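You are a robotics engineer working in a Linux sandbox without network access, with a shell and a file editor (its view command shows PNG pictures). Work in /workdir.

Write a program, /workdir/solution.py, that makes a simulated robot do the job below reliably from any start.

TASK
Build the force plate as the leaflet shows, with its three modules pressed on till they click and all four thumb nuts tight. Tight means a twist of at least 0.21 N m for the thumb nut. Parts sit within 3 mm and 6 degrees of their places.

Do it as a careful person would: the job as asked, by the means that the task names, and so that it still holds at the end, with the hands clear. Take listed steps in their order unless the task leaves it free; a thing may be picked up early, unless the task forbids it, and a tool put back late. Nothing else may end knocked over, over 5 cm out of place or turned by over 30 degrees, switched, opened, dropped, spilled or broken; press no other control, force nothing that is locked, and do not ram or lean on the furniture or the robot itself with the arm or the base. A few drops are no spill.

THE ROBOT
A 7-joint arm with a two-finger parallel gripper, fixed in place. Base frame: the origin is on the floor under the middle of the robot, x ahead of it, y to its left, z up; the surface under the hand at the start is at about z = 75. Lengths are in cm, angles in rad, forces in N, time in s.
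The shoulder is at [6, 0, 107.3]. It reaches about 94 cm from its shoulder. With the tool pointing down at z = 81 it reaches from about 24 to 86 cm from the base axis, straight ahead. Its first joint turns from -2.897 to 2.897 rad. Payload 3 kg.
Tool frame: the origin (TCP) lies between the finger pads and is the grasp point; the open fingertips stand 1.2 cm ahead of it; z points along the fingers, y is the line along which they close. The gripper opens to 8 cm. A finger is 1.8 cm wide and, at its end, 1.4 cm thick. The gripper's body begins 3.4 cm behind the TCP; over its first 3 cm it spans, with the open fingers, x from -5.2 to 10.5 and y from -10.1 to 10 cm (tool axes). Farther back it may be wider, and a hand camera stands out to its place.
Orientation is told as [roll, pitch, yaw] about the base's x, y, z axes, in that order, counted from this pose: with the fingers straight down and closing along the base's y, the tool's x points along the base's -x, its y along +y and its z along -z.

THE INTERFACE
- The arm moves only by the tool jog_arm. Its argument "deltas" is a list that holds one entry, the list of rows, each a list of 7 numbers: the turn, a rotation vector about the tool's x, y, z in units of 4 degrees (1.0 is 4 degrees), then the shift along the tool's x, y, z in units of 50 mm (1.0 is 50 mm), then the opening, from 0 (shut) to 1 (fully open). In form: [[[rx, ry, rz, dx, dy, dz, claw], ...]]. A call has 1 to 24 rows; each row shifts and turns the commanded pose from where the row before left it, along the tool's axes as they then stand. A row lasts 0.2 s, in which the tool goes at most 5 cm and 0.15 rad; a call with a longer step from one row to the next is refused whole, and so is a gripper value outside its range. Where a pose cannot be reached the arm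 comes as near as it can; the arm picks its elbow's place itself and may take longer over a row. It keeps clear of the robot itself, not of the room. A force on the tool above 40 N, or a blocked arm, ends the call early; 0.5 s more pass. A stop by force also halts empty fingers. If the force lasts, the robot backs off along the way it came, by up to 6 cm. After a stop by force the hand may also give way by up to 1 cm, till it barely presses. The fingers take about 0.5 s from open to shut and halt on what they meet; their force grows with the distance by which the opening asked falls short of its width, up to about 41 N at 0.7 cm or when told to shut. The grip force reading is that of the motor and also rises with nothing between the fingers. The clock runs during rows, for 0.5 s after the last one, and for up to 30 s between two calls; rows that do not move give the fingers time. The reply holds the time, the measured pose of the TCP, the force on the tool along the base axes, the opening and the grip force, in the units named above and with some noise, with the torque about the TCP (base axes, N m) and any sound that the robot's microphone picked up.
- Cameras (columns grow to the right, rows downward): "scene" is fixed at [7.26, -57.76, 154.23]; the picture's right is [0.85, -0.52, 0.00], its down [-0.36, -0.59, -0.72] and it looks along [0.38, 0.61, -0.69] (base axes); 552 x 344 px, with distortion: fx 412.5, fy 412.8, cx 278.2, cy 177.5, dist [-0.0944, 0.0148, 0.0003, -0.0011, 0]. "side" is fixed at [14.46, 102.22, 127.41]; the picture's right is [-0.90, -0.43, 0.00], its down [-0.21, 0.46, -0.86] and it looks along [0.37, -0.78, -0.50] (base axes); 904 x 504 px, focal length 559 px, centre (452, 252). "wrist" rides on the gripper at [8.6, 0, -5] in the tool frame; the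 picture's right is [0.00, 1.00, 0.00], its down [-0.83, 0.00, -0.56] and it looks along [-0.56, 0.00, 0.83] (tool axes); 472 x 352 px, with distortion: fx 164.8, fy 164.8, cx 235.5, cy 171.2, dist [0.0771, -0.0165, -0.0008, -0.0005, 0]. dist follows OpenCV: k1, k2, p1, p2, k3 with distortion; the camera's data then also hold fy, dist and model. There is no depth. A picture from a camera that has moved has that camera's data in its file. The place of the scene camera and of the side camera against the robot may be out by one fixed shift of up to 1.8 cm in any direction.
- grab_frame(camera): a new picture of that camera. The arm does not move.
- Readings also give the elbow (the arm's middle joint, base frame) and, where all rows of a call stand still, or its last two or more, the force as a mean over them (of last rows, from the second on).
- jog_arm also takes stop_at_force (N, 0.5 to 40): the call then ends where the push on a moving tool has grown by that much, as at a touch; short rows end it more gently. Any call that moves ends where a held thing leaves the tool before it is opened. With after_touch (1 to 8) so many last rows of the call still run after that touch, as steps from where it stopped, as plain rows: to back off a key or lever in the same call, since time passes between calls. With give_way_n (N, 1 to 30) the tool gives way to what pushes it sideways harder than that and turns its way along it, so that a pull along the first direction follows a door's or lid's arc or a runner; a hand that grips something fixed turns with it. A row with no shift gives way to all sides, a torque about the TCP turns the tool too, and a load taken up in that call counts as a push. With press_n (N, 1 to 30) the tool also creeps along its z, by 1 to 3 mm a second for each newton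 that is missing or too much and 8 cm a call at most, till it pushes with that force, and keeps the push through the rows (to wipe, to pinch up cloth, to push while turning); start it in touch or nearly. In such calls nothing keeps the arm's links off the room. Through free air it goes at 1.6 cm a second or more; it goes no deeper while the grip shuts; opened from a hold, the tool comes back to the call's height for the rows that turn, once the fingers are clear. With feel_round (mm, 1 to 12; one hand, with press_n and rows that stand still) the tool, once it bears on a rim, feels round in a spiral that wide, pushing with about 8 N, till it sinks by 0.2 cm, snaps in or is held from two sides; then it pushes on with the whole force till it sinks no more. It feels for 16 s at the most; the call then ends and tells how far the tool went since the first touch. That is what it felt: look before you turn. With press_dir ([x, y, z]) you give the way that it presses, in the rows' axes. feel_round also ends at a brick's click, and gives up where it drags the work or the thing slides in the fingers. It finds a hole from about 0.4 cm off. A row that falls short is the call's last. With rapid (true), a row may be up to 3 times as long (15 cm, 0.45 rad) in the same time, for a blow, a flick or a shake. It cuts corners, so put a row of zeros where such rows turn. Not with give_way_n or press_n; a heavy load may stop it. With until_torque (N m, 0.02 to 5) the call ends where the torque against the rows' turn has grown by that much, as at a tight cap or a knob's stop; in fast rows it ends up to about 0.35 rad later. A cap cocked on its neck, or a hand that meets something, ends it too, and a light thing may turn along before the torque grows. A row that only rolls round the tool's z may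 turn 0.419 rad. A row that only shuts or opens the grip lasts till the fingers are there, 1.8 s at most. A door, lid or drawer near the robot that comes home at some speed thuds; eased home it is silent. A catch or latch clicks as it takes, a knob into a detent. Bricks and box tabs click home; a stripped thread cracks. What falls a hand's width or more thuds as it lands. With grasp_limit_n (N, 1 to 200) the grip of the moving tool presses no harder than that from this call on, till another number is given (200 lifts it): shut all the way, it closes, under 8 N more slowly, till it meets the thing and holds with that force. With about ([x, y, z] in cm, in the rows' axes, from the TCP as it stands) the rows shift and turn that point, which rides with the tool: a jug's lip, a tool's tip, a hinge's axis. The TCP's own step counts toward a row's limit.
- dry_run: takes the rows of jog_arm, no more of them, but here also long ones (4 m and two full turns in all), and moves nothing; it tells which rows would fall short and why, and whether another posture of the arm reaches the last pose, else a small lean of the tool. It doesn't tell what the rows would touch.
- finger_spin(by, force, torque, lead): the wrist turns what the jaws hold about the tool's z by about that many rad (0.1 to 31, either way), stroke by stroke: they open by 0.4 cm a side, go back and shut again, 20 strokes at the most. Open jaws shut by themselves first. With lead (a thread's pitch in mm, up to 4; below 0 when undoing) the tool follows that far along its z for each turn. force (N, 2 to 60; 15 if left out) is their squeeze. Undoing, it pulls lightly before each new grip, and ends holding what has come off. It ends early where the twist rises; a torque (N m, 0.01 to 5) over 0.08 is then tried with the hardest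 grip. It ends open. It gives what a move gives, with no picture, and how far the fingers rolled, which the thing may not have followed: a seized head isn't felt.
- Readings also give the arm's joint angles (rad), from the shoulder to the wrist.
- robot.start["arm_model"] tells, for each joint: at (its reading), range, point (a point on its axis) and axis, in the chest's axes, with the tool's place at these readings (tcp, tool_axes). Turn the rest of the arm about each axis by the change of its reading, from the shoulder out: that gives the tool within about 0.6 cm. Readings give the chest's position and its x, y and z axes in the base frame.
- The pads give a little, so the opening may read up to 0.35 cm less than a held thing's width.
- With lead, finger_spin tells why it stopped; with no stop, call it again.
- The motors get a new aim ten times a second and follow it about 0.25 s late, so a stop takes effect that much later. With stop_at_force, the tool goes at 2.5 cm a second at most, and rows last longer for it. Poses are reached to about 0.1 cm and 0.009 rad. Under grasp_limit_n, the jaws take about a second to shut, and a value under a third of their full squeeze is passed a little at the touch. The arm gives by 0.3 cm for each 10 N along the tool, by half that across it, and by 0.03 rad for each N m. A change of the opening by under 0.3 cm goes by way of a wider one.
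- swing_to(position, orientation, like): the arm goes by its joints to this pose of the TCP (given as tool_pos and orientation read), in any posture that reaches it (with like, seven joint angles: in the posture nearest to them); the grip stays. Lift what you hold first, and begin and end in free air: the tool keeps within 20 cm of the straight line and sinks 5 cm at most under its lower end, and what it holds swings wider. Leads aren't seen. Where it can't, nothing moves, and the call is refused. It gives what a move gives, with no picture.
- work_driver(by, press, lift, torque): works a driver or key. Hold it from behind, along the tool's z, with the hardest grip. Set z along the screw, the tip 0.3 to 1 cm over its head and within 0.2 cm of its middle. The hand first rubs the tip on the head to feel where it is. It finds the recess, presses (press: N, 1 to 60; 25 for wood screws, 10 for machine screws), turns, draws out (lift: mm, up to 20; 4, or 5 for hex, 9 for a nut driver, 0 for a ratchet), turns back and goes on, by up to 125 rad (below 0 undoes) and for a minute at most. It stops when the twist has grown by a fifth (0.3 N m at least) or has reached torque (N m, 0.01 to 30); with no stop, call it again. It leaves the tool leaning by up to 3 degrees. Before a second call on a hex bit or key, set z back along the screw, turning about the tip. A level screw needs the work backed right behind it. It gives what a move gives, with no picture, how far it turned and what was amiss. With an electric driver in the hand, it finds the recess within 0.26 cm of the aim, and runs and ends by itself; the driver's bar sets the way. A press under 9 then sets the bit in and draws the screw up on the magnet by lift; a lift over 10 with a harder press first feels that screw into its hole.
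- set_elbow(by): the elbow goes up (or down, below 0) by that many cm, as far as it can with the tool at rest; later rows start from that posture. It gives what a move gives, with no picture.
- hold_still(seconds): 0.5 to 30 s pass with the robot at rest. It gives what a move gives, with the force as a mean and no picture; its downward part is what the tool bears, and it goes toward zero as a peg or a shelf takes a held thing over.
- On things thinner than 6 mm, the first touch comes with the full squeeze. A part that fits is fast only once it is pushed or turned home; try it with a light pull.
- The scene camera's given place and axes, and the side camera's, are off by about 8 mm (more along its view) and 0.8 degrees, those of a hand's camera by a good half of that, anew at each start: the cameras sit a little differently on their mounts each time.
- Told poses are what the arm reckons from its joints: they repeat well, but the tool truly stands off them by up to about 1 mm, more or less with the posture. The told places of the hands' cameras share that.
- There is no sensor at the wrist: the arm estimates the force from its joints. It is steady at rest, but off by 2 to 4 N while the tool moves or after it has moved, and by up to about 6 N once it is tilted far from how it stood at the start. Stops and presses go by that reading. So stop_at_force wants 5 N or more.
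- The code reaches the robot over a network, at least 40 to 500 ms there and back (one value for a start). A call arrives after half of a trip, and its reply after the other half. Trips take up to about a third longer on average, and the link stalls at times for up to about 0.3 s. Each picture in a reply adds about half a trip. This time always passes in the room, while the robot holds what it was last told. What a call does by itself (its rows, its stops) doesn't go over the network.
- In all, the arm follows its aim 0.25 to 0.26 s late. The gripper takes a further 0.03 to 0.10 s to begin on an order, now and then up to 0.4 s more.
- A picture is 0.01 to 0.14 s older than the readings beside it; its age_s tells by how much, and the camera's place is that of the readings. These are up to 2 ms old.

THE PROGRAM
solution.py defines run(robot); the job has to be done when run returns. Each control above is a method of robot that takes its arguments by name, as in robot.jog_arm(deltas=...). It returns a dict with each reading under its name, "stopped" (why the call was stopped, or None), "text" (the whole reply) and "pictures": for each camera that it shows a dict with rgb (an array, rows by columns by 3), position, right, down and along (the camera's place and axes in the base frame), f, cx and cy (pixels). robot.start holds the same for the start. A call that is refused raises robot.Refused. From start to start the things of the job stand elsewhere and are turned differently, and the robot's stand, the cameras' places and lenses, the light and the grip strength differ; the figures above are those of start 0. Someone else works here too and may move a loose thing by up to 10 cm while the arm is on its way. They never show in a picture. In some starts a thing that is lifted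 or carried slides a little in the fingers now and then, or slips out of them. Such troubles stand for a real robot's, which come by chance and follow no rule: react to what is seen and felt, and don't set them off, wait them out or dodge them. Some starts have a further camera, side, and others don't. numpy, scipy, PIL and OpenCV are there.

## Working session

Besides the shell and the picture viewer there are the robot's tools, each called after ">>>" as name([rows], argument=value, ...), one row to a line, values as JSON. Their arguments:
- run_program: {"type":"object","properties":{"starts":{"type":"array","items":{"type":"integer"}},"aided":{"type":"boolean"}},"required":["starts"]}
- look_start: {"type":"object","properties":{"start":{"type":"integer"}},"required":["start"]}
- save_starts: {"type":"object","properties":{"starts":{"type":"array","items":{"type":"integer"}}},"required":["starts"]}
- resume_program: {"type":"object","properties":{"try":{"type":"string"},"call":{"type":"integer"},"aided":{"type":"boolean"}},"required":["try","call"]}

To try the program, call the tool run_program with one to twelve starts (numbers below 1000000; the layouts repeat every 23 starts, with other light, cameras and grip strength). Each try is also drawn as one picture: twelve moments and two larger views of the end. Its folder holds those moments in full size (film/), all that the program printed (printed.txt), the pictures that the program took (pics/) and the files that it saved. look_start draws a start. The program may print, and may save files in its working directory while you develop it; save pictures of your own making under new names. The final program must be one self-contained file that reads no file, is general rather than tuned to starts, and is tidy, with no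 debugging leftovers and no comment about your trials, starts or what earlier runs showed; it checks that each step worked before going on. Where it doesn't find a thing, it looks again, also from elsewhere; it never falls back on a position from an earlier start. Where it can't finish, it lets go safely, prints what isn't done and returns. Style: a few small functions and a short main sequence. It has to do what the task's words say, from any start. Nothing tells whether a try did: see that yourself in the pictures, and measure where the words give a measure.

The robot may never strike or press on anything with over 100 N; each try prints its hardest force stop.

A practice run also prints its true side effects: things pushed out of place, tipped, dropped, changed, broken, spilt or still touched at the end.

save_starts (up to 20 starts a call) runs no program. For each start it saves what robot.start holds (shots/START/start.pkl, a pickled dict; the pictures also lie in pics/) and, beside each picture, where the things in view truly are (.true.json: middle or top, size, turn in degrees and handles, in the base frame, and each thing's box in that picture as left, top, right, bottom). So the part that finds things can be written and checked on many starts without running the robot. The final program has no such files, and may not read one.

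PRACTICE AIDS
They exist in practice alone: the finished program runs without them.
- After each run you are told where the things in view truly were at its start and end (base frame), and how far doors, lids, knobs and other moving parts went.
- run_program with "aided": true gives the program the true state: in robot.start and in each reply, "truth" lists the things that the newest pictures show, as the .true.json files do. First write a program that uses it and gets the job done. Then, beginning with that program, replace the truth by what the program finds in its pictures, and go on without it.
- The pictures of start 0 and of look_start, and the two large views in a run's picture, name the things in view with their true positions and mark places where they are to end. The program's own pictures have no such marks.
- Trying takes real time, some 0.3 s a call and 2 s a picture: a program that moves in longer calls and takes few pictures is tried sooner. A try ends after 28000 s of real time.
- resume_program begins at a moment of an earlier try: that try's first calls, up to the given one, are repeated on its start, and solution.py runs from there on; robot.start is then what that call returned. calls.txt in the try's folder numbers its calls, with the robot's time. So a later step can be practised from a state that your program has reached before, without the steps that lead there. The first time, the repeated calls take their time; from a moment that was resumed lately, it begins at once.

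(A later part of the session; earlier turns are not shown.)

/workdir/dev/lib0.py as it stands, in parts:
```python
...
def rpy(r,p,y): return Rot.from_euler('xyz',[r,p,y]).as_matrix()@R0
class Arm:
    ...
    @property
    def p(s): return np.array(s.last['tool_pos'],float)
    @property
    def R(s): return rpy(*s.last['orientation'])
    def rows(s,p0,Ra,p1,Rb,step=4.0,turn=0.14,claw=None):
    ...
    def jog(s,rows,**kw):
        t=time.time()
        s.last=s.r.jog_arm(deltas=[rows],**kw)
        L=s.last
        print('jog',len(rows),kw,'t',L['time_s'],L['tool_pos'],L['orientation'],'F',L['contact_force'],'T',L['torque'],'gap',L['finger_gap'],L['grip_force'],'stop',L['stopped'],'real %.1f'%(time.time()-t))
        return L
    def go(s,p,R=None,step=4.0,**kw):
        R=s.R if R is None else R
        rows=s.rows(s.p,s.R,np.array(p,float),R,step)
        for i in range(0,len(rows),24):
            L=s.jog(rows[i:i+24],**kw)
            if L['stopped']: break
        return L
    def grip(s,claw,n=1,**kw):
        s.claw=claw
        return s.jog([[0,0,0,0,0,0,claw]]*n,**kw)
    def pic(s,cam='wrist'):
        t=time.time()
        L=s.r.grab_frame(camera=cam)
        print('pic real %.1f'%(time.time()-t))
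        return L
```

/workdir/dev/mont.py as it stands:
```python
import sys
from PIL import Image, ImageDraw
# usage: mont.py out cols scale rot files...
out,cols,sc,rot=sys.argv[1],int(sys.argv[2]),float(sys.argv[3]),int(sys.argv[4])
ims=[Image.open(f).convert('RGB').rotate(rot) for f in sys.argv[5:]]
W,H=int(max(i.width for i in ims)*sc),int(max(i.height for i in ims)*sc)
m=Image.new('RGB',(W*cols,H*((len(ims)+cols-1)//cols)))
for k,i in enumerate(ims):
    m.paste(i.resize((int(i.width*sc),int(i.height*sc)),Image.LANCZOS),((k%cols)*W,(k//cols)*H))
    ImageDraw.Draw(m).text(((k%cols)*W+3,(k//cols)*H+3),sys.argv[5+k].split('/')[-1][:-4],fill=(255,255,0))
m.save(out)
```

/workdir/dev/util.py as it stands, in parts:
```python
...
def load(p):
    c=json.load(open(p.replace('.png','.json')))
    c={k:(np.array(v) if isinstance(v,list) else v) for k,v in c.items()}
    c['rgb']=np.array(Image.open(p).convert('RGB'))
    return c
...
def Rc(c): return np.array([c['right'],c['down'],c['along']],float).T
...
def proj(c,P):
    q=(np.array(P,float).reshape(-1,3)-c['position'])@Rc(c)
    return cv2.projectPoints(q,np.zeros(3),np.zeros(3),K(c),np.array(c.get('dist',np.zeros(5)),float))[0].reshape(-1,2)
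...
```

View /tmp/a.png

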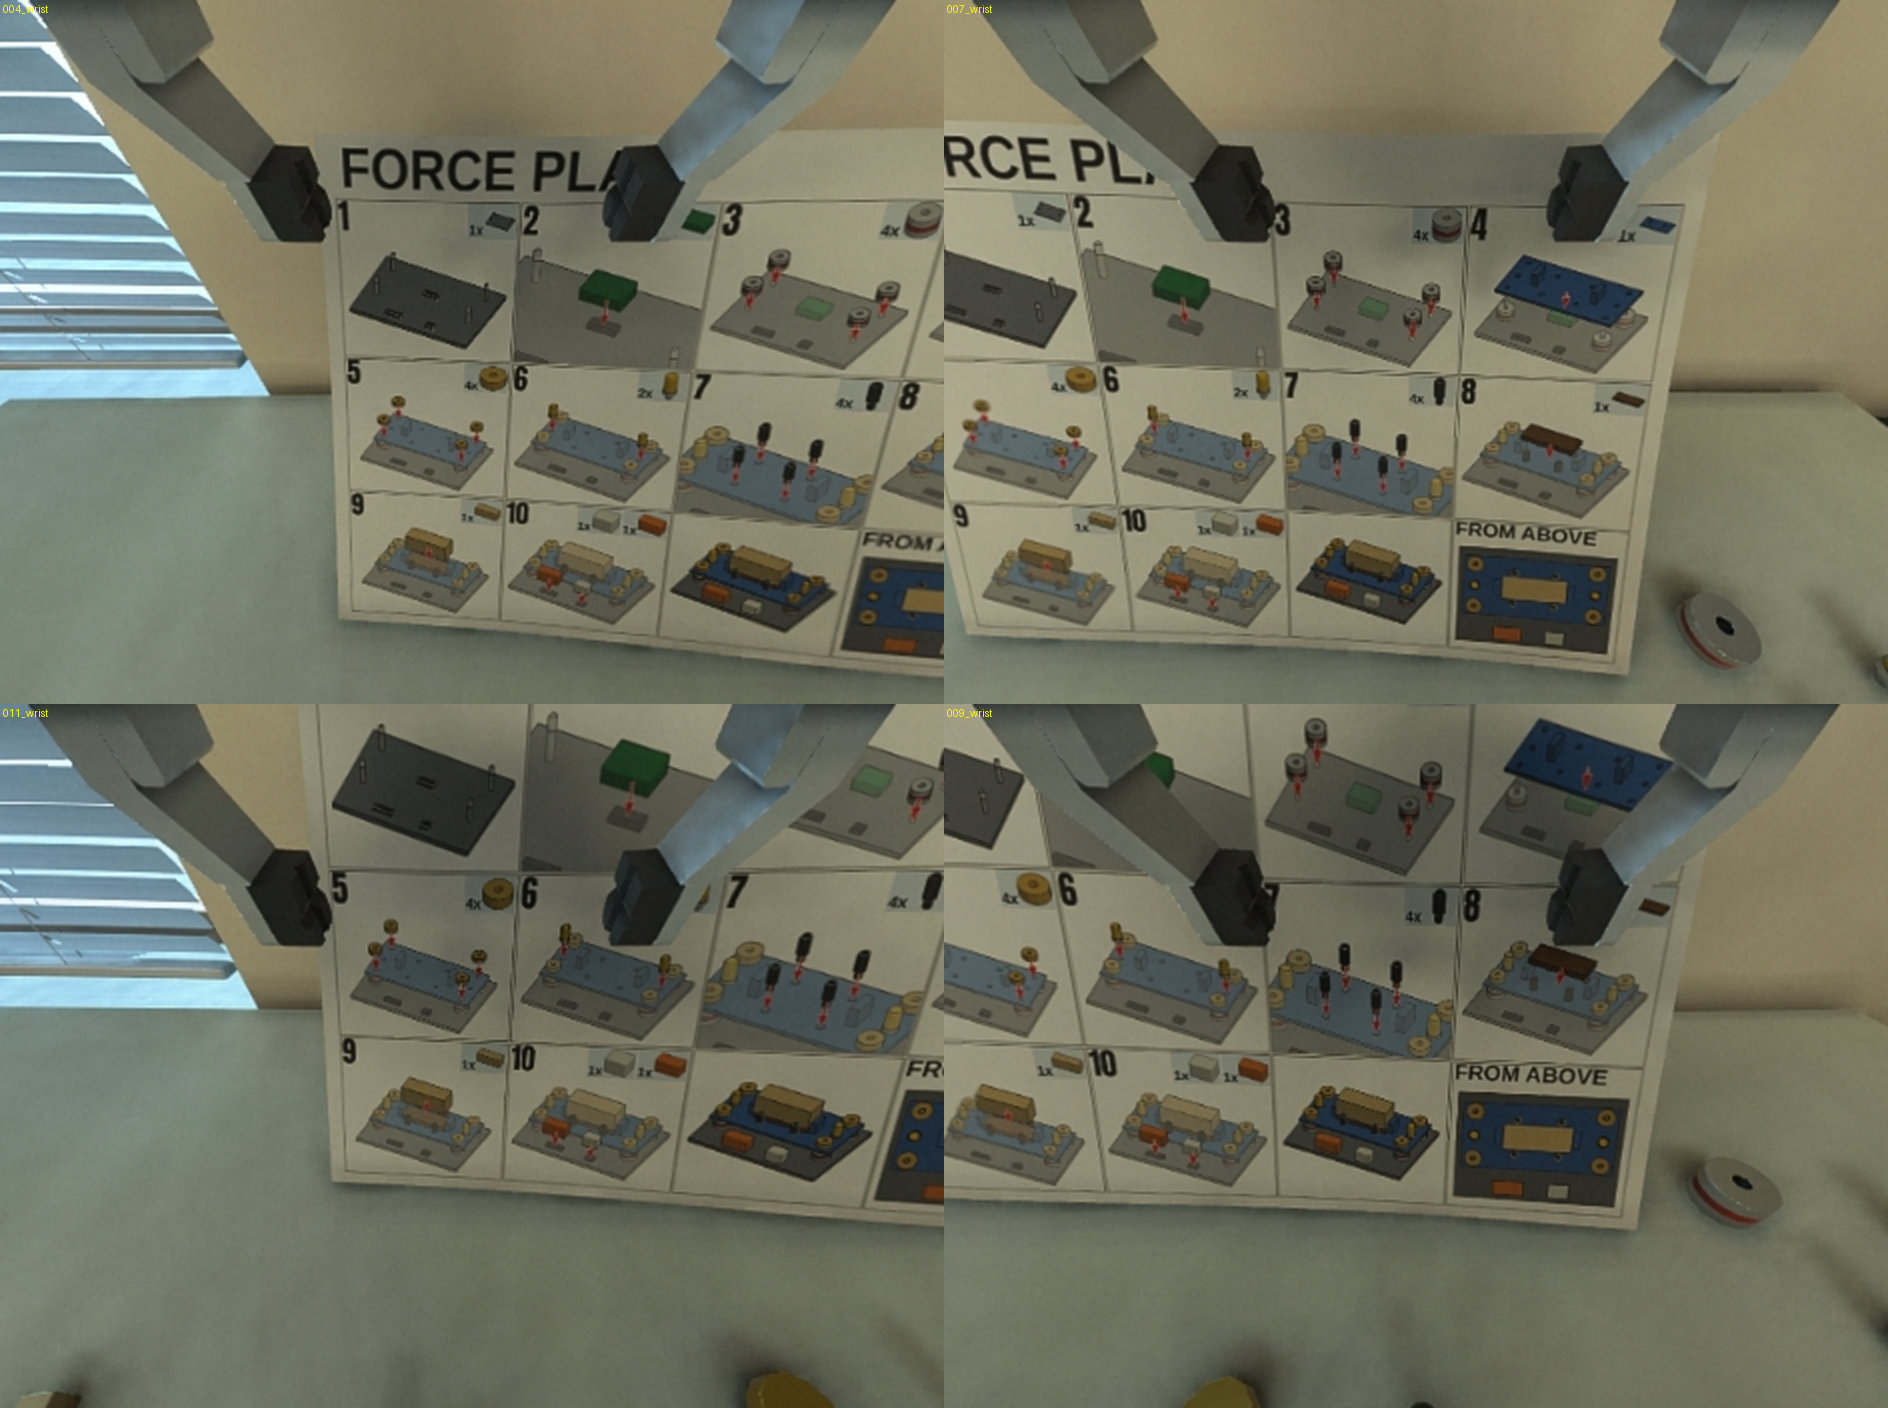

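View /tmp/b.png

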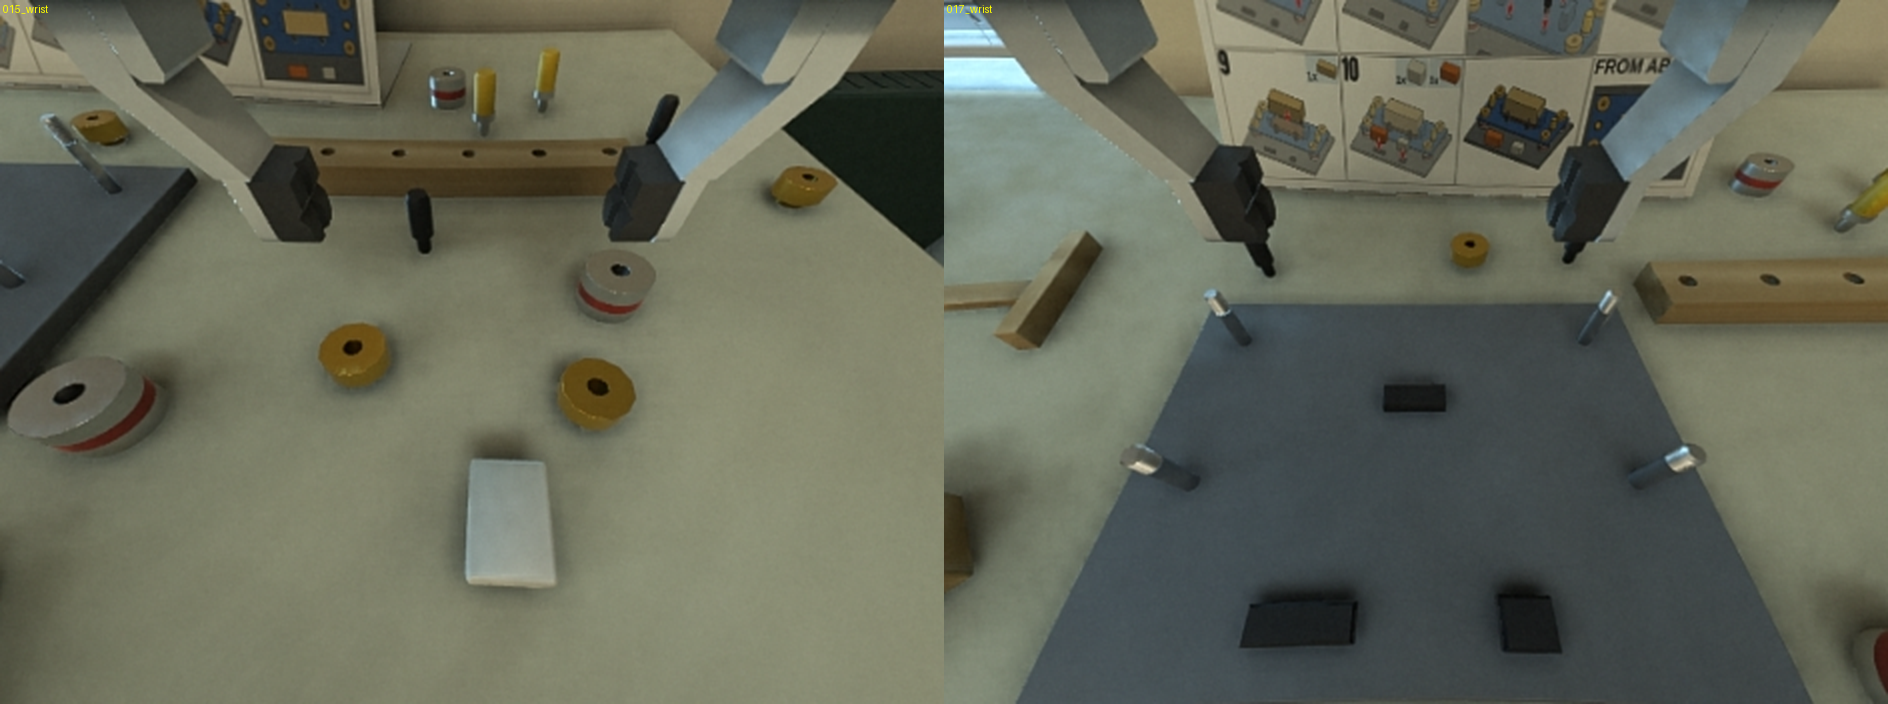

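```bash
cd /workdir; cat >> dev/lib0.py <<'EOF'
CAM=np.array([8.62,0,-5.1]); AX=np.array([-0.562,0,0.827])
def view(a,P,d,yaw,pitch=0,hi=None):
    R=rpy(0,-np.radians(pitch),np.radians(yaw))
    p=np.array(P,float)-R@(CAM+AX*d)
    if hi:
        a.go([*a.p[:2],max(hi,a.p[2])]); a.go([*p[:2],max(hi,p[2])],R)
    a.go(p,R); a.grip(a.claw,1)
    L=a.pic()
    LOG.append((dict(a.last),L['pictures']['wrist']))
LOG=[]
EOF
cat dev/lib0.py > solution.py; cat >> solution.py <<'EOF'
def run(robot):
    a=Arm(robot)
    B=[55,15,76]
    for yaw,d in [(0,28),(0,22),(-80,24),(90,28),(90,21),(180,27),(180,21),(45,22)]:
        view(a,B,d,yaw)
    print('precision')
    a.go([50,15,90],rpy(0,0,0))
    for d in [0,0,0.02,0.02,0.02,0.02,0.05,-0.02,-0.02,-0.02,-0.05,-0.1,0.5,-0.5]:
        a.jog([[0,0,0,0,d/5,0,1]])
    for d in [0.1,0.1,0.1,0.1,-0.1,-0.1,-0.1,-0.1]:
        a.jog([[0,d/4,0,0,0,0,1]])
    print('parts')
    for P in [(49.1,-10.2,76),(42.5,-16.6,76),(46,-3.2,76),(57.4,-15.1,77),(73.3,-19.3,77),(37.6,2.5,77)]:
        view(a,P,15,0,hi=88)
        view(a,P,15,90,hi=88)
    view(a,(62.2,59.3,78),25,40,10,hi=95)
    view(a,(60,58,78),20,90,0)
    view(a,(58,58,78),20,0,0)
    view(a,(47.5,39.2,78),20,0,0)
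    a.grip(0.5,3); a.pic(); a.grip(0,3); a.pic()
    pickle.dump(LOG,open('log.pkl','wb'))
EOF
```

```text
(no output)
```

>>> run_program(starts=[0,23,46])

```text
start 0: the program ran to its end; ended at 158 s after 125 calls; force stops 0; side effects: none; picture: runs/004_start0/film.png
truly, at the start (base frame, cm): force plate base middle [55.0, 15.0, 77.6], turned -90.0 degrees; load ring middle [38.4, 26.0, 76.1], turned 18.0 degrees; load ring middle [80.0, -16.0, 76.1], turned -154.0 degrees; load ring middle [52.9, -25.6, 76.1], turned 19.0 degrees; load ring middle [46.0, -3.2, 76.1], turned 159.0 degrees; deck plate middle [62.2, 59.3, 77.6], turned -171.0 degrees; fence peg middle [69.3, -32.6, 76.8], turned -155.0 degrees; fence peg middle [57.4, -15.1, 76.8], turned -173.0 degrees; fence peg middle [68.7, 26.2, 76.8], turned 63.0 degrees; fence peg middle [70.1, 2.8, 76.8], turned 33.0 degrees; vibration sensor middle [73.3, -19.3, 77.1], turned -149.0 degrees; vibration sensor middle [77.9, -25.0, 77.1], turned -26.0 degrees; backing board middle [42.0, 60.8, 75.6], turned -57.0 degrees; pine test piece middle [47.5, 39.2, 77.2], turned -48.0 degrees; amplifier module middle [37.6, -1.6, 75.9], turned 19.0 degrees; battery module middle [37.7, 6.6, 76.5], turned 21.0 degrees
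truly, at the end (base frame, cm): force plate base middle [55.0, 15.0, 77.6], turned -90.0 degrees; load ring middle [38.4, 26.0, 76.1], turned 18.0 degrees; load ring middle [80.0, -16.0, 76.1], turned -154.0 degrees; load ring middle [52.9, -25.6, 76.1], turned 19.0 degrees; load ring middle [46.0, -3.2, 76.1], turned 159.0 degrees; deck plate middle [62.2, 59.3, 77.6], turned -171.0 degrees; fence peg middle [69.3, -32.6, 76.8], turned -155.0 degrees; fence peg middle [57.4, -15.1, 76.8], turned -173.0 degrees; fence peg middle [68.7, 26.2, 76.8], turned 63.0 degrees; fence peg middle [70.1, 2.8, 76.8], turned 33.0 degrees; vibration sensor middle [73.3, -19.3, 77.1], turned -149.0 degrees; vibration sensor middle [77.9, -25.0, 77.1], turned -26.0 degrees; backing board middle [42.0, 60.8, 75.6], turned -57.0 degrees; pine test piece middle [47.5, 39.2, 77.2], turned -48.0 degrees; amplifier module middle [37.6, -1.6, 75.9], turned 19.0 degrees; battery module middle [37.7, 6.6, 76.5], turned 21.0 degrees
one real 1.6
jog 1 {} t 127.1 [37.88, 2.55, 84.35] [0.005, 0.007, -0.002] F [0.0, 1.4, 0.8] T [-0.24, -0.01, 0.15] gap 8.0 0.0 stop None real 1.2
jog 1 {} t 128.1 [37.8, 2.47, 84.38] [0.005, 0.005, -0.002] F [0.2, 0.5, 2.4] T [-0.18, -0.11, 0.06] gap 8.0 0.1 stop None real 0.5
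pic real 0.8
jog 1 {} t 129.4 [37.77, 2.53, 87.98] [0.003, 0.003, -0.002] F [0.0, 1.3, 0.2] T [-0.45, 0.02, -0.02] gap 8.0 0.1 stop None real 0.6
jog 12 {} t 132.6 [37.59, 2.75, 87.96] [-0.004, -0.002, 1.576] F [0.2, 1.0, 2.7] T [-0.2, -0.06, 0.18] gap 8.0 0.0 stop None real 1.6
jog 1 {} t 133.6 [37.6, 2.72, 84.35] [0.002, -0.002, 1.564] F [1.7, 0.5, 1.8] T [-0.14, 0.18, 0.18] gap 8.0 0.0 stop None real 0.5
jog 1 {} t 134.6 [37.56, 2.67, 84.37] [0.0, -0.002, 1.564] F [0.3, 0.0, -0.4] T [0.01, -0.02, 0.15] gap 8.0 0.1 stop None real 1.2
pic real 0.7
jog 3 {} t 136.3 [37.61, 2.61, 95.05] [-0.002, -0.002, 1.562] F [0.8, 2.4, 0.9] T [-0.5, 0.03, 0.02] gap 8.0 0.0 stop None real 0.7
jog 14 {} t 139.9 [55.8, 54.32, 94.78] [0.004, -0.166, 0.696] F [0.6, -1.5, 2.9] T [-0.04, 0.09, 0.08] gap 8.0 0.0 stop None real 1.6
jog 1 {} t 140.9 [56.06, 54.05, 92.46] [0.0, -0.183, 0.7] F [0.2, 1.9, 1.8] T [-0.36, -0.01, 0.12] gap 8.0 0.1 stop None real 0.4
jog 1 {} t 141.9 [56.05, 54.03, 92.41] [-0.002, -0.182, 0.7] F [-0.5, 2.0, 2.9] T [-0.3, 0.07, 0.22] gap 8.0 0.0 stop None real 1.1
pic real 2.0
jog 7 {} t 144.5 [59.96, 55.39, 89.37] [0.007, 0.002, 1.578] F [0.4, -0.7, 1.2] T [-0.13, 0.06, 0.18] gap 8.0 0.1 stop None real 1.0
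jog 1 {} t 145.5 [59.96, 55.39, 89.39] [0.007, 0.0, 1.576] F [-0.1, -0.7, 1.2] T [-0.15, -0.04, 0.07] gap 8.0 0.1 stop None real 0.6
pic real 1.0
jog 12 {} t 149.1 [55.43, 58.07, 89.45] [-0.002, -0.005, -0.005] F [0.1, 2.4, 3.2] T [-0.35, 0.18, 0.11] gap 8.0 0.1 stop None real 1.8
jog 1 {} t 150.1 [55.43, 58.08, 89.45] [-0.002, -0.003, 0.0] F [1.3, 0.6, 2.7] T [-0.27, 0.34, 0.08] gap 8.0 0.0 stop None real 1.1
pic real 0.7
jog 6 {} t 152.6 [44.75, 39.11, 89.37] [0.0, -0.005, 0.0] F [0.1, -0.4, 1.6] T [0.0, 0.17, -0.06] gap 8.0 0.1 stop None real 1.0
jog 1 {} t 153.6 [44.78, 39.13, 89.35] [-0.002, -0.003, 0.0] F [1.8, -0.1, 1.5] T [-0.08, 0.26, 0.03] gap 8.0 0.0 stop None real 0.5
pic real 0.9
jog 3 {} t 155.6 [44.78, 39.13, 89.36] [-0.002, -0.003, 0.0] F [1.2, 0.0, 2.4] T [-0.07, 0.25, 0.03] gap 4.0 0.1 stop None real 0.9
pic real 0.8
jog 3 {} t 157.5 [44.78, 39.12, 89.36] [-0.002, -0.003, 0.0] F [0.8, 0.9, 2.8] T [-0.21, 0.17, 0.02] gap 0.0 31.4 stop None real 0.9
pic real 1.1

start 23: the program ran to its end; ended at 185 s after 125 calls; force stops 0; side effects: none; picture: runs/004_start23/film.png
truly, at the start (base frame, cm): force plate base middle [55.0, 15.0, 77.6], turned -90.0 degrees; load ring middle [38.4, 26.0, 76.1], turned 18.0 degrees; load ring middle [80.0, -16.0, 76.1], turned -154.0 degrees; load ring middle [52.9, -25.6, 76.1], turned 19.0 degrees; load ring middle [46.0, -3.2, 76.1], turned 159.0 degrees; deck plate middle [62.2, 59.4, 77.6], turned -171.0 degrees; fence peg middle [69.3, -32.6, 76.8], turned -155.0 degrees; fence peg middle [57.4, -15.1, 76.8], turned -173.0 degrees; fence peg middle [68.7, 26.2, 76.8], turned 63.0 degrees; fence peg middle [70.1, 2.8, 76.8], turned 33.0 degrees; vibration sensor middle [73.3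, -19.3, 77.1], turned -149.0 degrees; vibration sensor middle [77.9, -25.0, 77.1], turned -26.0 degrees; backing board middle [42.0, 60.8, 75.6], turned -57.0 degrees; pine test piece middle [47.5, 39.2, 77.2], turned -48.0 degrees; amplifier module middle [37.6, -1.6, 75.9], turned 19.0 degrees; battery module middle [37.7, 6.6, 76.5], turned 21.0 degrees
truly, at the end (base frame, cm): force plate base middle [55.0, 15.0, 77.6], turned -90.0 degrees; load ring middle [38.4, 26.0, 76.1], turned 18.0 degrees; load ring middle [80.0, -16.0, 76.1], turned -154.0 degrees; load ring middle [52.9, -25.6, 76.1], turned 19.0 degrees; load ring middle [46.0, -3.2, 76.1], turned 159.0 degrees; deck plate middle [62.2, 59.4, 77.6], turned -171.0 degrees; fence peg middle [69.3, -32.6, 76.8], turned -155.0 degrees; fence peg middle [57.4, -15.1, 76.8], turned -173.0 degrees; fence peg middle [68.7, 26.2, 76.8], turned 63.0 degrees; fence peg middle [70.1, 2.8, 76.8], turned 33.0 degrees; vibration sensor middle [73.3, -19.3, 77.1], turned -149.0 degrees; vibration sensor middle [77.9, -25.0, 77.1], turned -26.0 degrees; backing board middle [42.0, 60.8, 75.6], turned -57.0 degrees; pine test piece middle [47.5, 39.2, 77.2], turned -48.0 degrees; amplifier module middle [37.6, -1.6, 75.9], turned 19.0 degrees; battery module middle [37.7, 6.6, 76.5], turned 21.0 degrees
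2.5, 84.41] [0.0, 0.007, 0.007] F [1.5, 0.2, 2.5] T [-0.05, 0.2, -0.04] gap 8.01 0.1 stop None real 1.3
jog 1 {} t 149.7 [37.8, 2.5, 84.38] [0.0, 0.005, 0.007] F [1.6, 0.0, 2.1] T [-0.02, 0.23, -0.01] gap 8.01 0.0 stop None real 0.6
pic real 1.0
jog 1 {} t 151.5 [37.82, 2.53, 87.97] [-0.002, 0.003, 0.007] F [1.9, -0.4, -0.5] T [-0.13, 0.21, -0.14] gap 8.01 0.1 stop None real 0.9
jog 12 {} t 154.9 [37.59, 2.72, 87.97] [0.003, -0.004, 1.573] F [1.0, 0.3, 1.1] T [-0.09, 0.06, 0.05] gap 8.01 0.0 stop None real 2.0
jog 1 {} t 156.1 [37.66, 2.73, 84.33] [-0.002, 0.002, 1.567] F [0.7, 0.8, 1.7] T [-0.22, 0.11, 0.1] gap 8.01 0.0 stop None real 0.7
jog 1 {} t 157.3 [37.62, 2.73, 84.31] [-0.002, 0.002, 1.569] F [0.9, 0.7, 1.8] T [-0.18, 0.14, 0.08] gap 8.01 0.1 stop None real 1.1
pic real 0.9
jog 3 {} t 159.6 [37.65, 2.66, 95.03] [-0.003, 0.004, 1.569] F [0.5, 0.2, -0.1] T [-0.21, 0.0, -0.08] gap 8.01 0.1 stop None real 1.2
jog 14 {} t 163.5 [56.17, 54.11, 95.1] [0.003, -0.17, 0.698] F [-0.1, 0.3, 0.4] T [-0.23, -0.01, -0.06] gap 8.01 0.1 stop None real 2.7
jog 1 {} t 164.6 [56.06, 54.1, 92.44] [0.004, -0.183, 0.689] F [0.1, -0.7, 0.8] T [-0.13, -0.04, -0.01] gap 8.01 0.1 stop None real 0.8
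jog 1 {} t 165.8 [56.06, 54.1, 92.39] [0.002, -0.182, 0.689] F [0.0, -0.7, 0.5] T [-0.12, -0.05, 0.02] gap 8.01 0.0 stop None real 1.3
pic real 1.3
jog 7 {} t 168.9 [60.06, 55.34, 89.48] [0.002, 0.002, 1.578] F [0.5, -0.9, 0.0] T [-0.06, 0.02, -0.04] gap 8.01 0.0 stop None real 1.3
jog 1 {} t 170.0 [60.03, 55.33, 89.46] [0.002, 0.002, 1.576] F [0.0, -0.8, -0.5] T [-0.05, 0.02, 0.01] gap 8.01 0.1 stop None real 0.7
pic real 1.0
jog 12 {} t 174.1 [55.39, 58.01, 89.44] [0.002, -0.002, -0.002] F [0.8, -0.3, 1.2] T [0.02, 0.01, 0.01] gap 8.01 0.1 stop None real 2.0
jog 1 {} t 175.2 [55.36, 58.04, 89.43] [0.002, -0.002, 0.003] F [0.8, -0.3, 1.3] T [0.05, -0.01, 0.04] gap 8.01 0.2 stop None real 1.2
pic real 0.8
jog 6 {} t 178.3 [44.83, 39.17, 89.51] [-0.002, -0.002, -0.003] F [1.7, -0.3, 0.5] T [-0.08, 0.28, -0.08] gap 8.01 0.1 stop None real 1.4
jog 1 {} t 179.5 [44.85, 39.21, 89.5] [-0.003, -0.002, -0.003] F [1.4, -0.1, 0.4] T [-0.11, 0.21, -0.06] gap 8.01 0.1 stop None real 0.7
pic real 0.9
jog 3 {} t 181.9 [44.85, 39.21, 89.5] [-0.003, -0.002, -0.003] F [1.5, -0.2, 0.3] T [-0.1, 0.24, -0.05] gap 4.0 0.0 stop None real 1.2
pic real 0.9
jog 3 {} t 184.3 [44.85, 39.21, 89.5] [-0.003, -0.002, -0.003] F [1.6, 0.1, 0.3] T [-0.12, 0.24, -0.06] gap 0.0 15.4 stop None real 0.9
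pic real 1.2

start 46: the program ran to its end; ended at 139 s after 125 calls; force stops 0; side effects: none; picture: runs/004_start46/film.png
truly, at the start (base frame, cm): force plate base middle [55.0, 15.0, 77.6], turned -90.0 degrees; load ring middle [38.4, 26.0, 76.1], turned 18.0 degrees; load ring middle [80.0, -16.0, 76.1], turned -154.0 degrees; load ring middle [52.9, -25.6, 76.1], turned 19.0 degrees; load ring middle [46.0, -3.2, 76.1], turned 159.0 degrees; deck plate middle [62.2, 59.4, 77.6], turned -171.0 degrees; fence peg middle [69.3, -32.6, 76.8], turned -155.0 degrees; fence peg middle [57.4, -15.1, 76.8], turned -173.0 degrees; fence peg middle [68.7, 26.2, 76.8], turned 63.0 degrees; fence peg middle [70.1, 2.8, 76.8], turned 33.0 degrees; vibration sensor middle [73.3, -19.3, 77.1], turned -149.0 degrees; vibration sensor middle [77.9, -25.0, 77.1], turned -26.0 degrees; backing board middle [42.0, 60.8, 75.6], turned -57.0 degrees; pine test piece middle [47.5, 39.2, 77.2], turned -48.0 degrees; amplifier module middle [37.6, -1.6, 75.9], turned 19.0 degrees; battery module middle [37.7, 6.6, 76.5], turned 21.0 degrees
truly, at the end (base frame, cm): force plate base middle [55.0, 15.0, 77.6], turned -90.0 degrees; load ring middle [38.4, 26.0, 76.1], turned 18.0 degrees; load ring middle [80.0, -16.0, 76.1], turned -154.0 degrees; load ring middle [52.9, -25.6, 76.1], turned 19.0 degrees; load ring middle [46.0, -3.2, 76.1], turned 159.0 degrees; deck plate middle [62.2, 59.4, 77.6], turned -171.0 degrees; fence peg middle [69.3, -32.6, 76.8], turned -155.0 degrees; fence peg middle [57.4, -15.1, 76.8], turned -173.0 degrees; fence peg middle [68.7, 26.2, 76.8], turned 63.0 degrees; fence peg middle [70.1, 2.8, 76.8], turned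 33.0 degrees; vibration sensor middle [73.3, -19.3, 77.1], turned -149.0 degrees; vibration sensor middle [77.9, -25.0, 77.1], turned -26.0 degrees; backing board middle [42.0, 60.8, 75.6], turned -57.0 degrees; pine test piece middle [47.5, 39.2, 77.2], turned -48.0 degrees; amplifier module middle [37.6, -1.6, 75.9], turned 19.0 degrees; battery module middle [37.7, 6.6, 76.5], turned 21.0 degrees
12.1 [37.83, 2.56, 84.3] [0.0, 0.003, -0.002] F [0.0, -0.4, 0.6] T [0.13, -0.04, -0.17] gap 8.0 0.1 stop None real 1.2
jog 1 {} t 112.9 [37.81, 2.57, 84.32] [-0.002, 0.002, -0.002] F [-0.2, -0.4, 0.6] T [0.12, -0.02, -0.17] gap 8.0 0.1 stop None real 0.6
pic real 0.9
jog 1 {} t 113.9 [37.73, 2.46, 87.98] [-0.002, 0.002, -0.002] F [1.1, -0.4, 0.7] T [-0.11, -0.03, -0.21] gap 8.0 0.1 stop None real 0.5
jog 12 {} t 117.0 [37.7, 2.77, 87.98] [0.004, -0.006, 1.581] F [-1.5, 0.3, -0.8] T [-0.13, -0.22, -0.12] gap 8.0 0.1 stop None real 1.4
jog 1 {} t 117.8 [37.61, 2.68, 84.4] [0.0, 0.002, 1.569] F [-0.2, -1.1, 0.8] T [0.15, -0.12, 0.1] gap 8.0 0.0 stop None real 0.5
jog 1 {} t 118.6 [37.61, 2.69, 84.4] [-0.002, 0.002, 1.569] F [0.1, -1.3, 1.0] T [0.15, -0.08, 0.09] gap 8.0 0.0 stop None real 1.1
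pic real 0.7
jog 3 {} t 120.0 [37.56, 2.66, 94.99] [-0.004, 0.002, 1.567] F [0.9, -2.2, -0.5] T [0.17, 0.0, -0.12] gap 8.0 0.1 stop None real 0.8
jog 14 {} t 123.5 [56.1, 54.1, 94.96] [-0.003, -0.171, 0.695] F [0.9, -0.1, -0.2] T [-0.02, -0.18, -0.08] gap 8.0 0.1 stop None real 2.0
jog 1 {} t 124.3 [56.11, 54.1, 92.45] [0.008, -0.178, 0.695] F [-0.6, -1.8, 0.2] T [0.08, -0.28, -0.11] gap 8.0 0.0 stop None real 0.6
jog 1 {} t 125.2 [56.11, 54.08, 92.44] [0.007, -0.178, 0.695] F [-0.6, -2.1, 0.2] T [0.12, -0.27, -0.1] gap 8.0 0.1 stop None real 1.1
pic real 1.0
jog 7 {} t 127.5 [60.01, 55.39, 89.36] [0.003, 0.002, 1.576] F [-0.3, -1.4, 0.1] T [0.08, -0.16, -0.11] gap 8.0 0.1 stop None real 1.3
jog 1 {} t 128.3 [60.0, 55.4, 89.39] [0.003, 0.0, 1.574] F [-0.1, -1.5, -0.1] T [0.13, -0.11, -0.13] gap 8.0 0.0 stop None real 0.6
pic real 0.9
jog 12 {} t 131.6 [55.41, 57.97, 89.4] [0.0, -0.005, -0.004] F [1.8, -1.0, 0.5] T [0.02, 0.26, -0.14] gap 8.0 0.0 stop None real 1.6
jog 1 {} t 132.4 [55.36, 57.95, 89.36] [-0.002, -0.005, -0.002] F [2.0, -0.9, 0.6] T [0.02, 0.29, -0.11] gap 8.0 0.1 stop None real 1.0
pic real 0.6
jog 6 {} t 134.6 [44.87, 39.28, 89.47] [0.002, -0.002, -0.002] F [-0.2, 0.6, 0.1] T [-0.02, -0.09, -0.19] gap 8.0 0.0 stop None real 1.2
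jog 1 {} t 135.4 [44.89, 39.3, 89.46] [0.0, 0.0, -0.002] F [-0.2, -0.2, -0.2] T [0.04, -0.05, -0.2] gap 8.0 0.1 stop None real 0.5
pic real 0.9
jog 3 {} t 137.0 [44.89, 39.3, 89.46] [0.002, 0.0, -0.002] F [-0.1, 0.1, -0.1] T [0.01, 0.0, -0.2] gap 4.0 0.0 stop None real 0.7
pic real 0.7
jog 3 {} t 138.6 [44.89, 39.3, 89.46] [0.002, 0.0, -0.002] F [-0.1, -0.1, 0.0] T [0.02, -0.01, -0.21] gap 0.0 20.9 stop None real 0.8
pic real 1.0
```

```bash
cd /workdir; ls runs runs/*start23 . | head -40
```

```text
.:
dev
pics
runs
shots
solution.py
start0

runs:
003_start0
004_start0
004_start23
004_start46

runs/004_start23:
calls.txt
film
film.png
log.pkl
pics
printed.txt
solution.py
```

```bash
cd /workdir; sed -n '/precision/,/parts/p' runs/004_start0/printed.txt | cut -d' ' -f6-15; P=runs/004_start46/pics; ls $P/*wrist.png | xargs -n1 basename | tr '\n' ' '; python3 dev/mont.py /tmp/a.png 4 1 180 $(ls $P/*wrist.png | sed -n '2,21p')
```

```text
precision
[50.03, 15.03, 90.06] [0.002, -0.002, -0.007] F [-0.6, 0.5, 1.9]
[50.02, 15.02, 90.04] [0.002, -0.002, -0.003] F [0.0, 1.0, 2.0]
[50.02, 15.02, 90.04] [0.002, -0.002, -0.003] F [0.4, 0.6, 1.8]
[50.02, 15.02, 90.04] [0.002, -0.002, -0.003] F [1.3, 0.3, 2.0]
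[50.02, 15.02, 90.04] [0.002, -0.002, -0.003] F [1.2, 0.0, 2.2]
[50.02, 15.02, 90.04] [0.002, -0.002, -0.003] F [1.4, 0.2, 2.3]
[50.02, 15.02, 90.04] [0.002, -0.002, -0.003] F [1.2, 0.1, 2.6]
[49.98, 15.17, 90.04] [0.002, -0.002, -0.003] F [0.8, 0.0, 2.8]
[49.98, 15.16, 90.04] [0.002, -0.002, -0.003] F [0.3, 0.0, 2.6]
[49.98, 15.16, 90.04] [0.002, -0.002, -0.003] F [0.6, -0.1, 2.4]
[50.02, 15.0, 90.03] [0.004, -0.002, -0.003] F [1.6, 1.0, 1.2]
[50.02, 15.01, 90.03] [0.002, -0.002, -0.003] F [0.7, 0.7, 1.4]
[49.97, 14.93, 90.05] [0.004, -0.002, -0.003] F [0.0, 1.7, 0.6]
[50.0, 15.37, 90.03] [0.002, -0.002, -0.003] F [0.1, 1.2, 2.6]
[50.03, 14.98, 90.02] [0.004, -0.002, -0.003] F [1.0, 0.8, 3.3]
[50.02, 14.98, 90.0] [0.002, -0.002, -0.003] F [1.7, 2.2, 2.8]
[50.02, 14.98, 90.01] [0.002, -0.002, -0.003] F [1.2, 2.0, 3.0]
[50.04, 14.97, 90.0] [0.007, 0.007, -0.002] F [0.7, 0.1, 3.0]
[50.03, 14.97, 90.01] [0.007, 0.007, -0.004] F [0.2, -0.2, 2.9]
[50.03, 14.97, 90.01] [0.007, 0.007, -0.004] F [0.5, -0.4, 2.6]
[50.03, 14.97, 90.01] [0.007, 0.007, -0.004] F [1.1, 0.3, 2.4]
[50.03, 14.97, 90.01] [0.007, 0.007, -0.004] F [0.9, 0.3, 2.3]
[50.03, 14.98, 90.02] [0.003, -0.002, -0.003] F [-0.3, -0.1, 2.5]
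parts
000_wrist.png 003_wrist.png 007_wrist.png 010_wrist.png 014_wrist.png 017_wrist.png 021_wrist.png 024_wrist.png 028_wrist.png 060_wrist.png 066_wrist.png 072_wrist.png 078_wrist.png 084_wrist.png 090_wrist.png 096_wrist.png 102_wrist.png 108_wrist.png 114_wrist.png 120_wrist.png 126_wrist.png 132_wrist.png 135_wrist.png 139_wrist.png 142_wrist.png 144_wrist.png 147_wrist.png 
```

View /tmp/a.png

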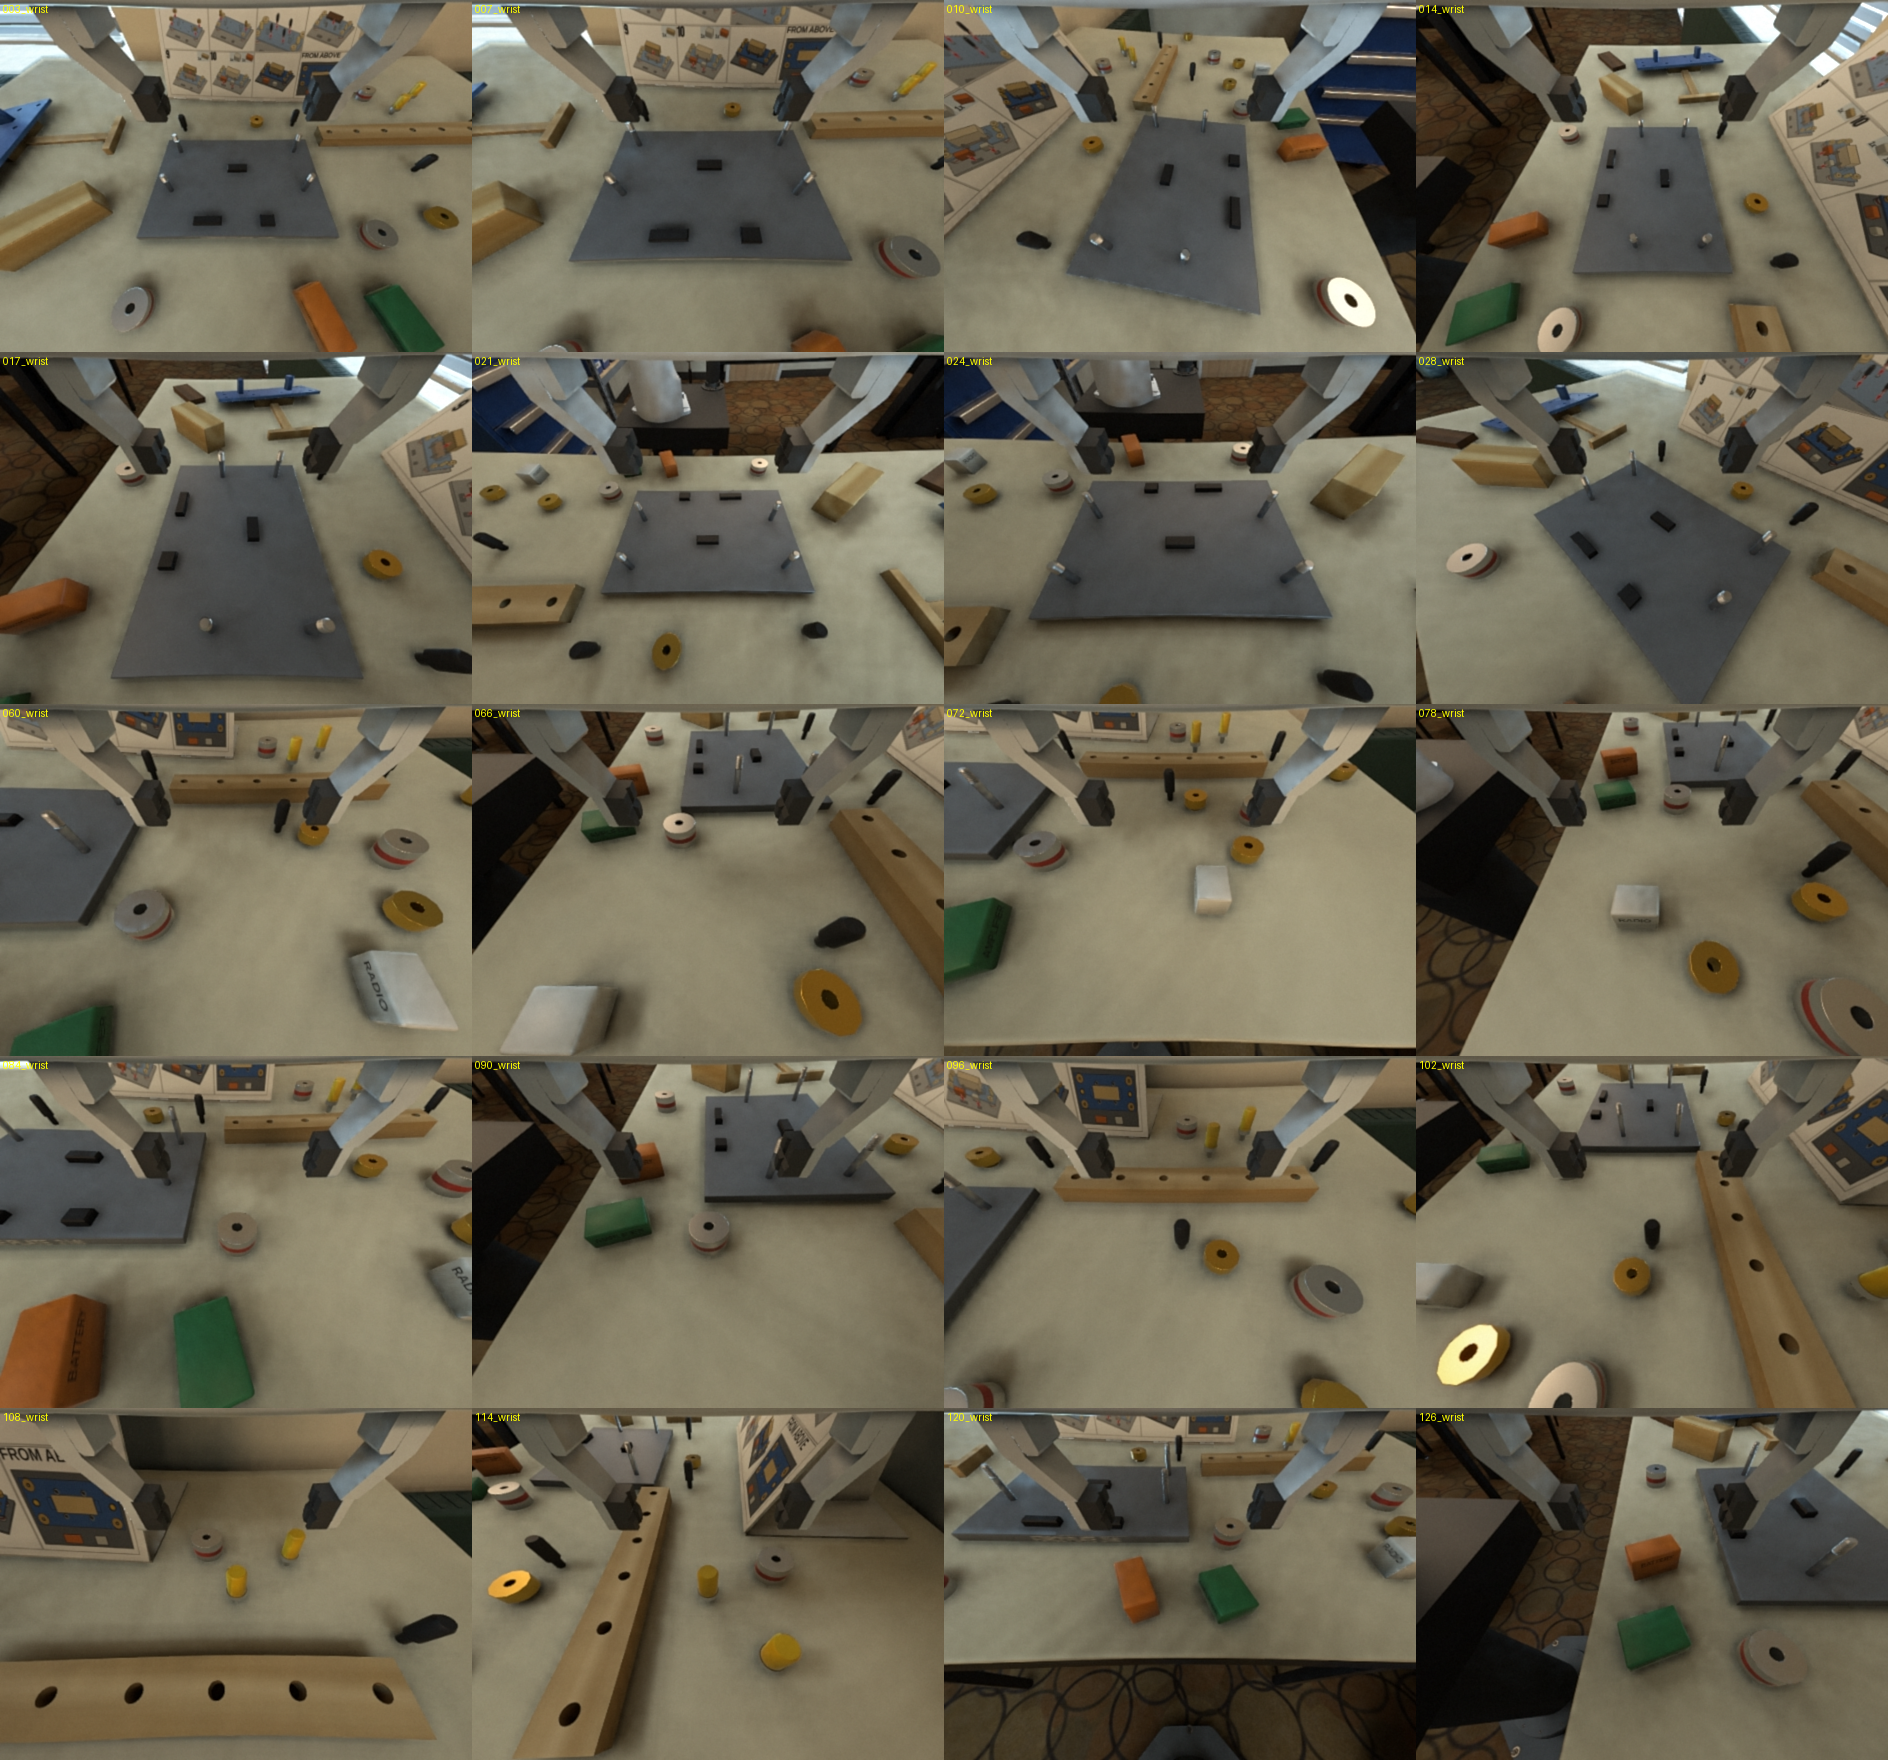

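```bash
cd /workdir/dev; cat > ortho.py <<'EOF'
from util import *
def ortho(c,cen,half,z,res=0.03):
    n=[int(2*h/res) for h in half]
    X,Y=np.meshgrid(cen[0]+half[0]-np.arange(n[0])*res,cen[1]+half[1]-np.arange(n[1])*res,indexing='ij')
    uv=proj(c,np.c_[X.ravel(),Y.ravel(),np.full(X.size,z)]).reshape(*X.shape,2).astype(np.float32)
    im=cv2.remap(c['rgb'],uv[...,0],uv[...,1],cv2.INTER_CUBIC)
    im=(255*(im/255)**0.7).astype(np.uint8)
    for k in range(-int(half[1]),int(half[1])+1):
        u=int((half[1]-k)/res); cv2.putText(im,str(k),(u-5,10),0,0.35,(255,0,0))
        for j in range(-int(half[0]),int(half[0])+1):
            v=int((half[0]-j)/res); cv2.circle(im,(u,v),1,(255,0,0),-1)
            if k==0: cv2.putText(im,str(j),(0,v+4),0,0.35,(255,0,0))
    return im
if __name__=='__main__':
    L=pickle.load(open('../runs/004_start46/log.pkl','rb'))
    print(L[0][0]['tool_pos'],L[0][0]['orientation'],{k:v for k,v in L[0][1].items() if k!='rgb'})
    from scipy.spatial.transform import Rotation as Rot
    for r,c in L[:10]:
        R=Rot.from_euler('xyz',r['orientation']).as_matrix()@np.diag([-1,1,-1.])
        print((R.T@(c['position']-r['tool_pos'])).round(2),Rot.from_matrix(R.T@Rc(c)).as_euler('zyx',degrees=True).round(2), (R.T@c['along']).round(4))
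    Image.fromarray(np.hstack([ortho(L[i][1],(55,15),(11,15),76,0.035) for i in (1,6)])).save('/tmp/a.png')
EOF
python3 ortho.py; P=../runs/004_start46/pics; python3 - <<'EOF'
from PIL import Image
P='/workdir/runs/004_start46/pics/'
ims=[Image.open(P+f'{n}_wrist.png').rotate(180) for n in ('132','135','139','142','144','147')]
m=Image.new('RGB',(1416,352+520))
for i in range(3): m.paste(ims[i],(472*i,0))
for i,b in enumerate([(100,30,218,160),(130,30,248,160),(177,30,295,160)]):
    m.paste(ims[3+i].crop(b).point(lambda v:255*(v/255)**0.6).resize((472,520),Image.BICUBIC),(472*i,352))
m.save('/tmp/b.png')
EOF
```

```text
[47.85, 15.03, 94.1] [0.0, 0.002, 0.0] {'position': array([39.21, 15.03, 99.21]), 'right': array([-1.e-04,  1.e+00, -6.e-04]), 'down': array([8.280e-01, 4.000e-04, 5.607e-01]), 'along': array([ 5.607e-01, -4.000e-04, -8.280e-01]), 'f': 164.8, 'cx': 235.5, 'cy': 171.2, 'fy': 164.8, 'dist': array([ 0.0771, -0.0165, -0.0008, -0.0005,  0.    ]), 'model': 'radial', 'age_s': 0.091}
[ 8.65  0.   -5.09] [ 8.999e+01 -3.422e+01  3.000e-02] [-5.624e-01 -4.000e-04  8.269e-01]
[ 8.65  0.02 -5.11] [ 8.999e+01 -3.412e+01  3.000e-02] [-5.609e-01 -4.000e-04  8.278e-01]
[ 8.63 -0.01 -5.09] [ 9.000e+01 -3.417e+01  1.000e-02] [-5.617e-01 -2.000e-04  8.273e-01]
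[ 8.64 -0.02 -5.09] [ 89.91 -34.27  -0.17] [-0.563   0.0025  0.8264]
[ 8.63  0.03 -5.09] [ 89.91 -34.28  -0.17] [-0.5632  0.0025  0.8263]
[ 8.61 -0.   -5.09] [ 8.997e+01 -3.427e+01 -1.000e-02] [-5.631e-01  1.000e-04  8.265e-01]
[ 8.62 -0.01 -5.09] [ 8.997e+01 -3.428e+01  3.000e-02] [-5.632e-01 -4.000e-04  8.264e-01]
[ 8.64 -0.   -5.11] [ 8.996e+01 -3.418e+01 -4.000e-02] [-5.617e-01  6.000e-04  8.273e-01]
[ 8.63  0.01 -5.09] [ 8.999e+01 -3.412e+01  4.000e-02] [-5.610e-01 -5.000e-04  8.278e-01]
[ 8.66  0.03 -5.09] [ 9.000e+01 -3.427e+01 -7.000e-02] [-0.5631  0.001   0.8265]
```

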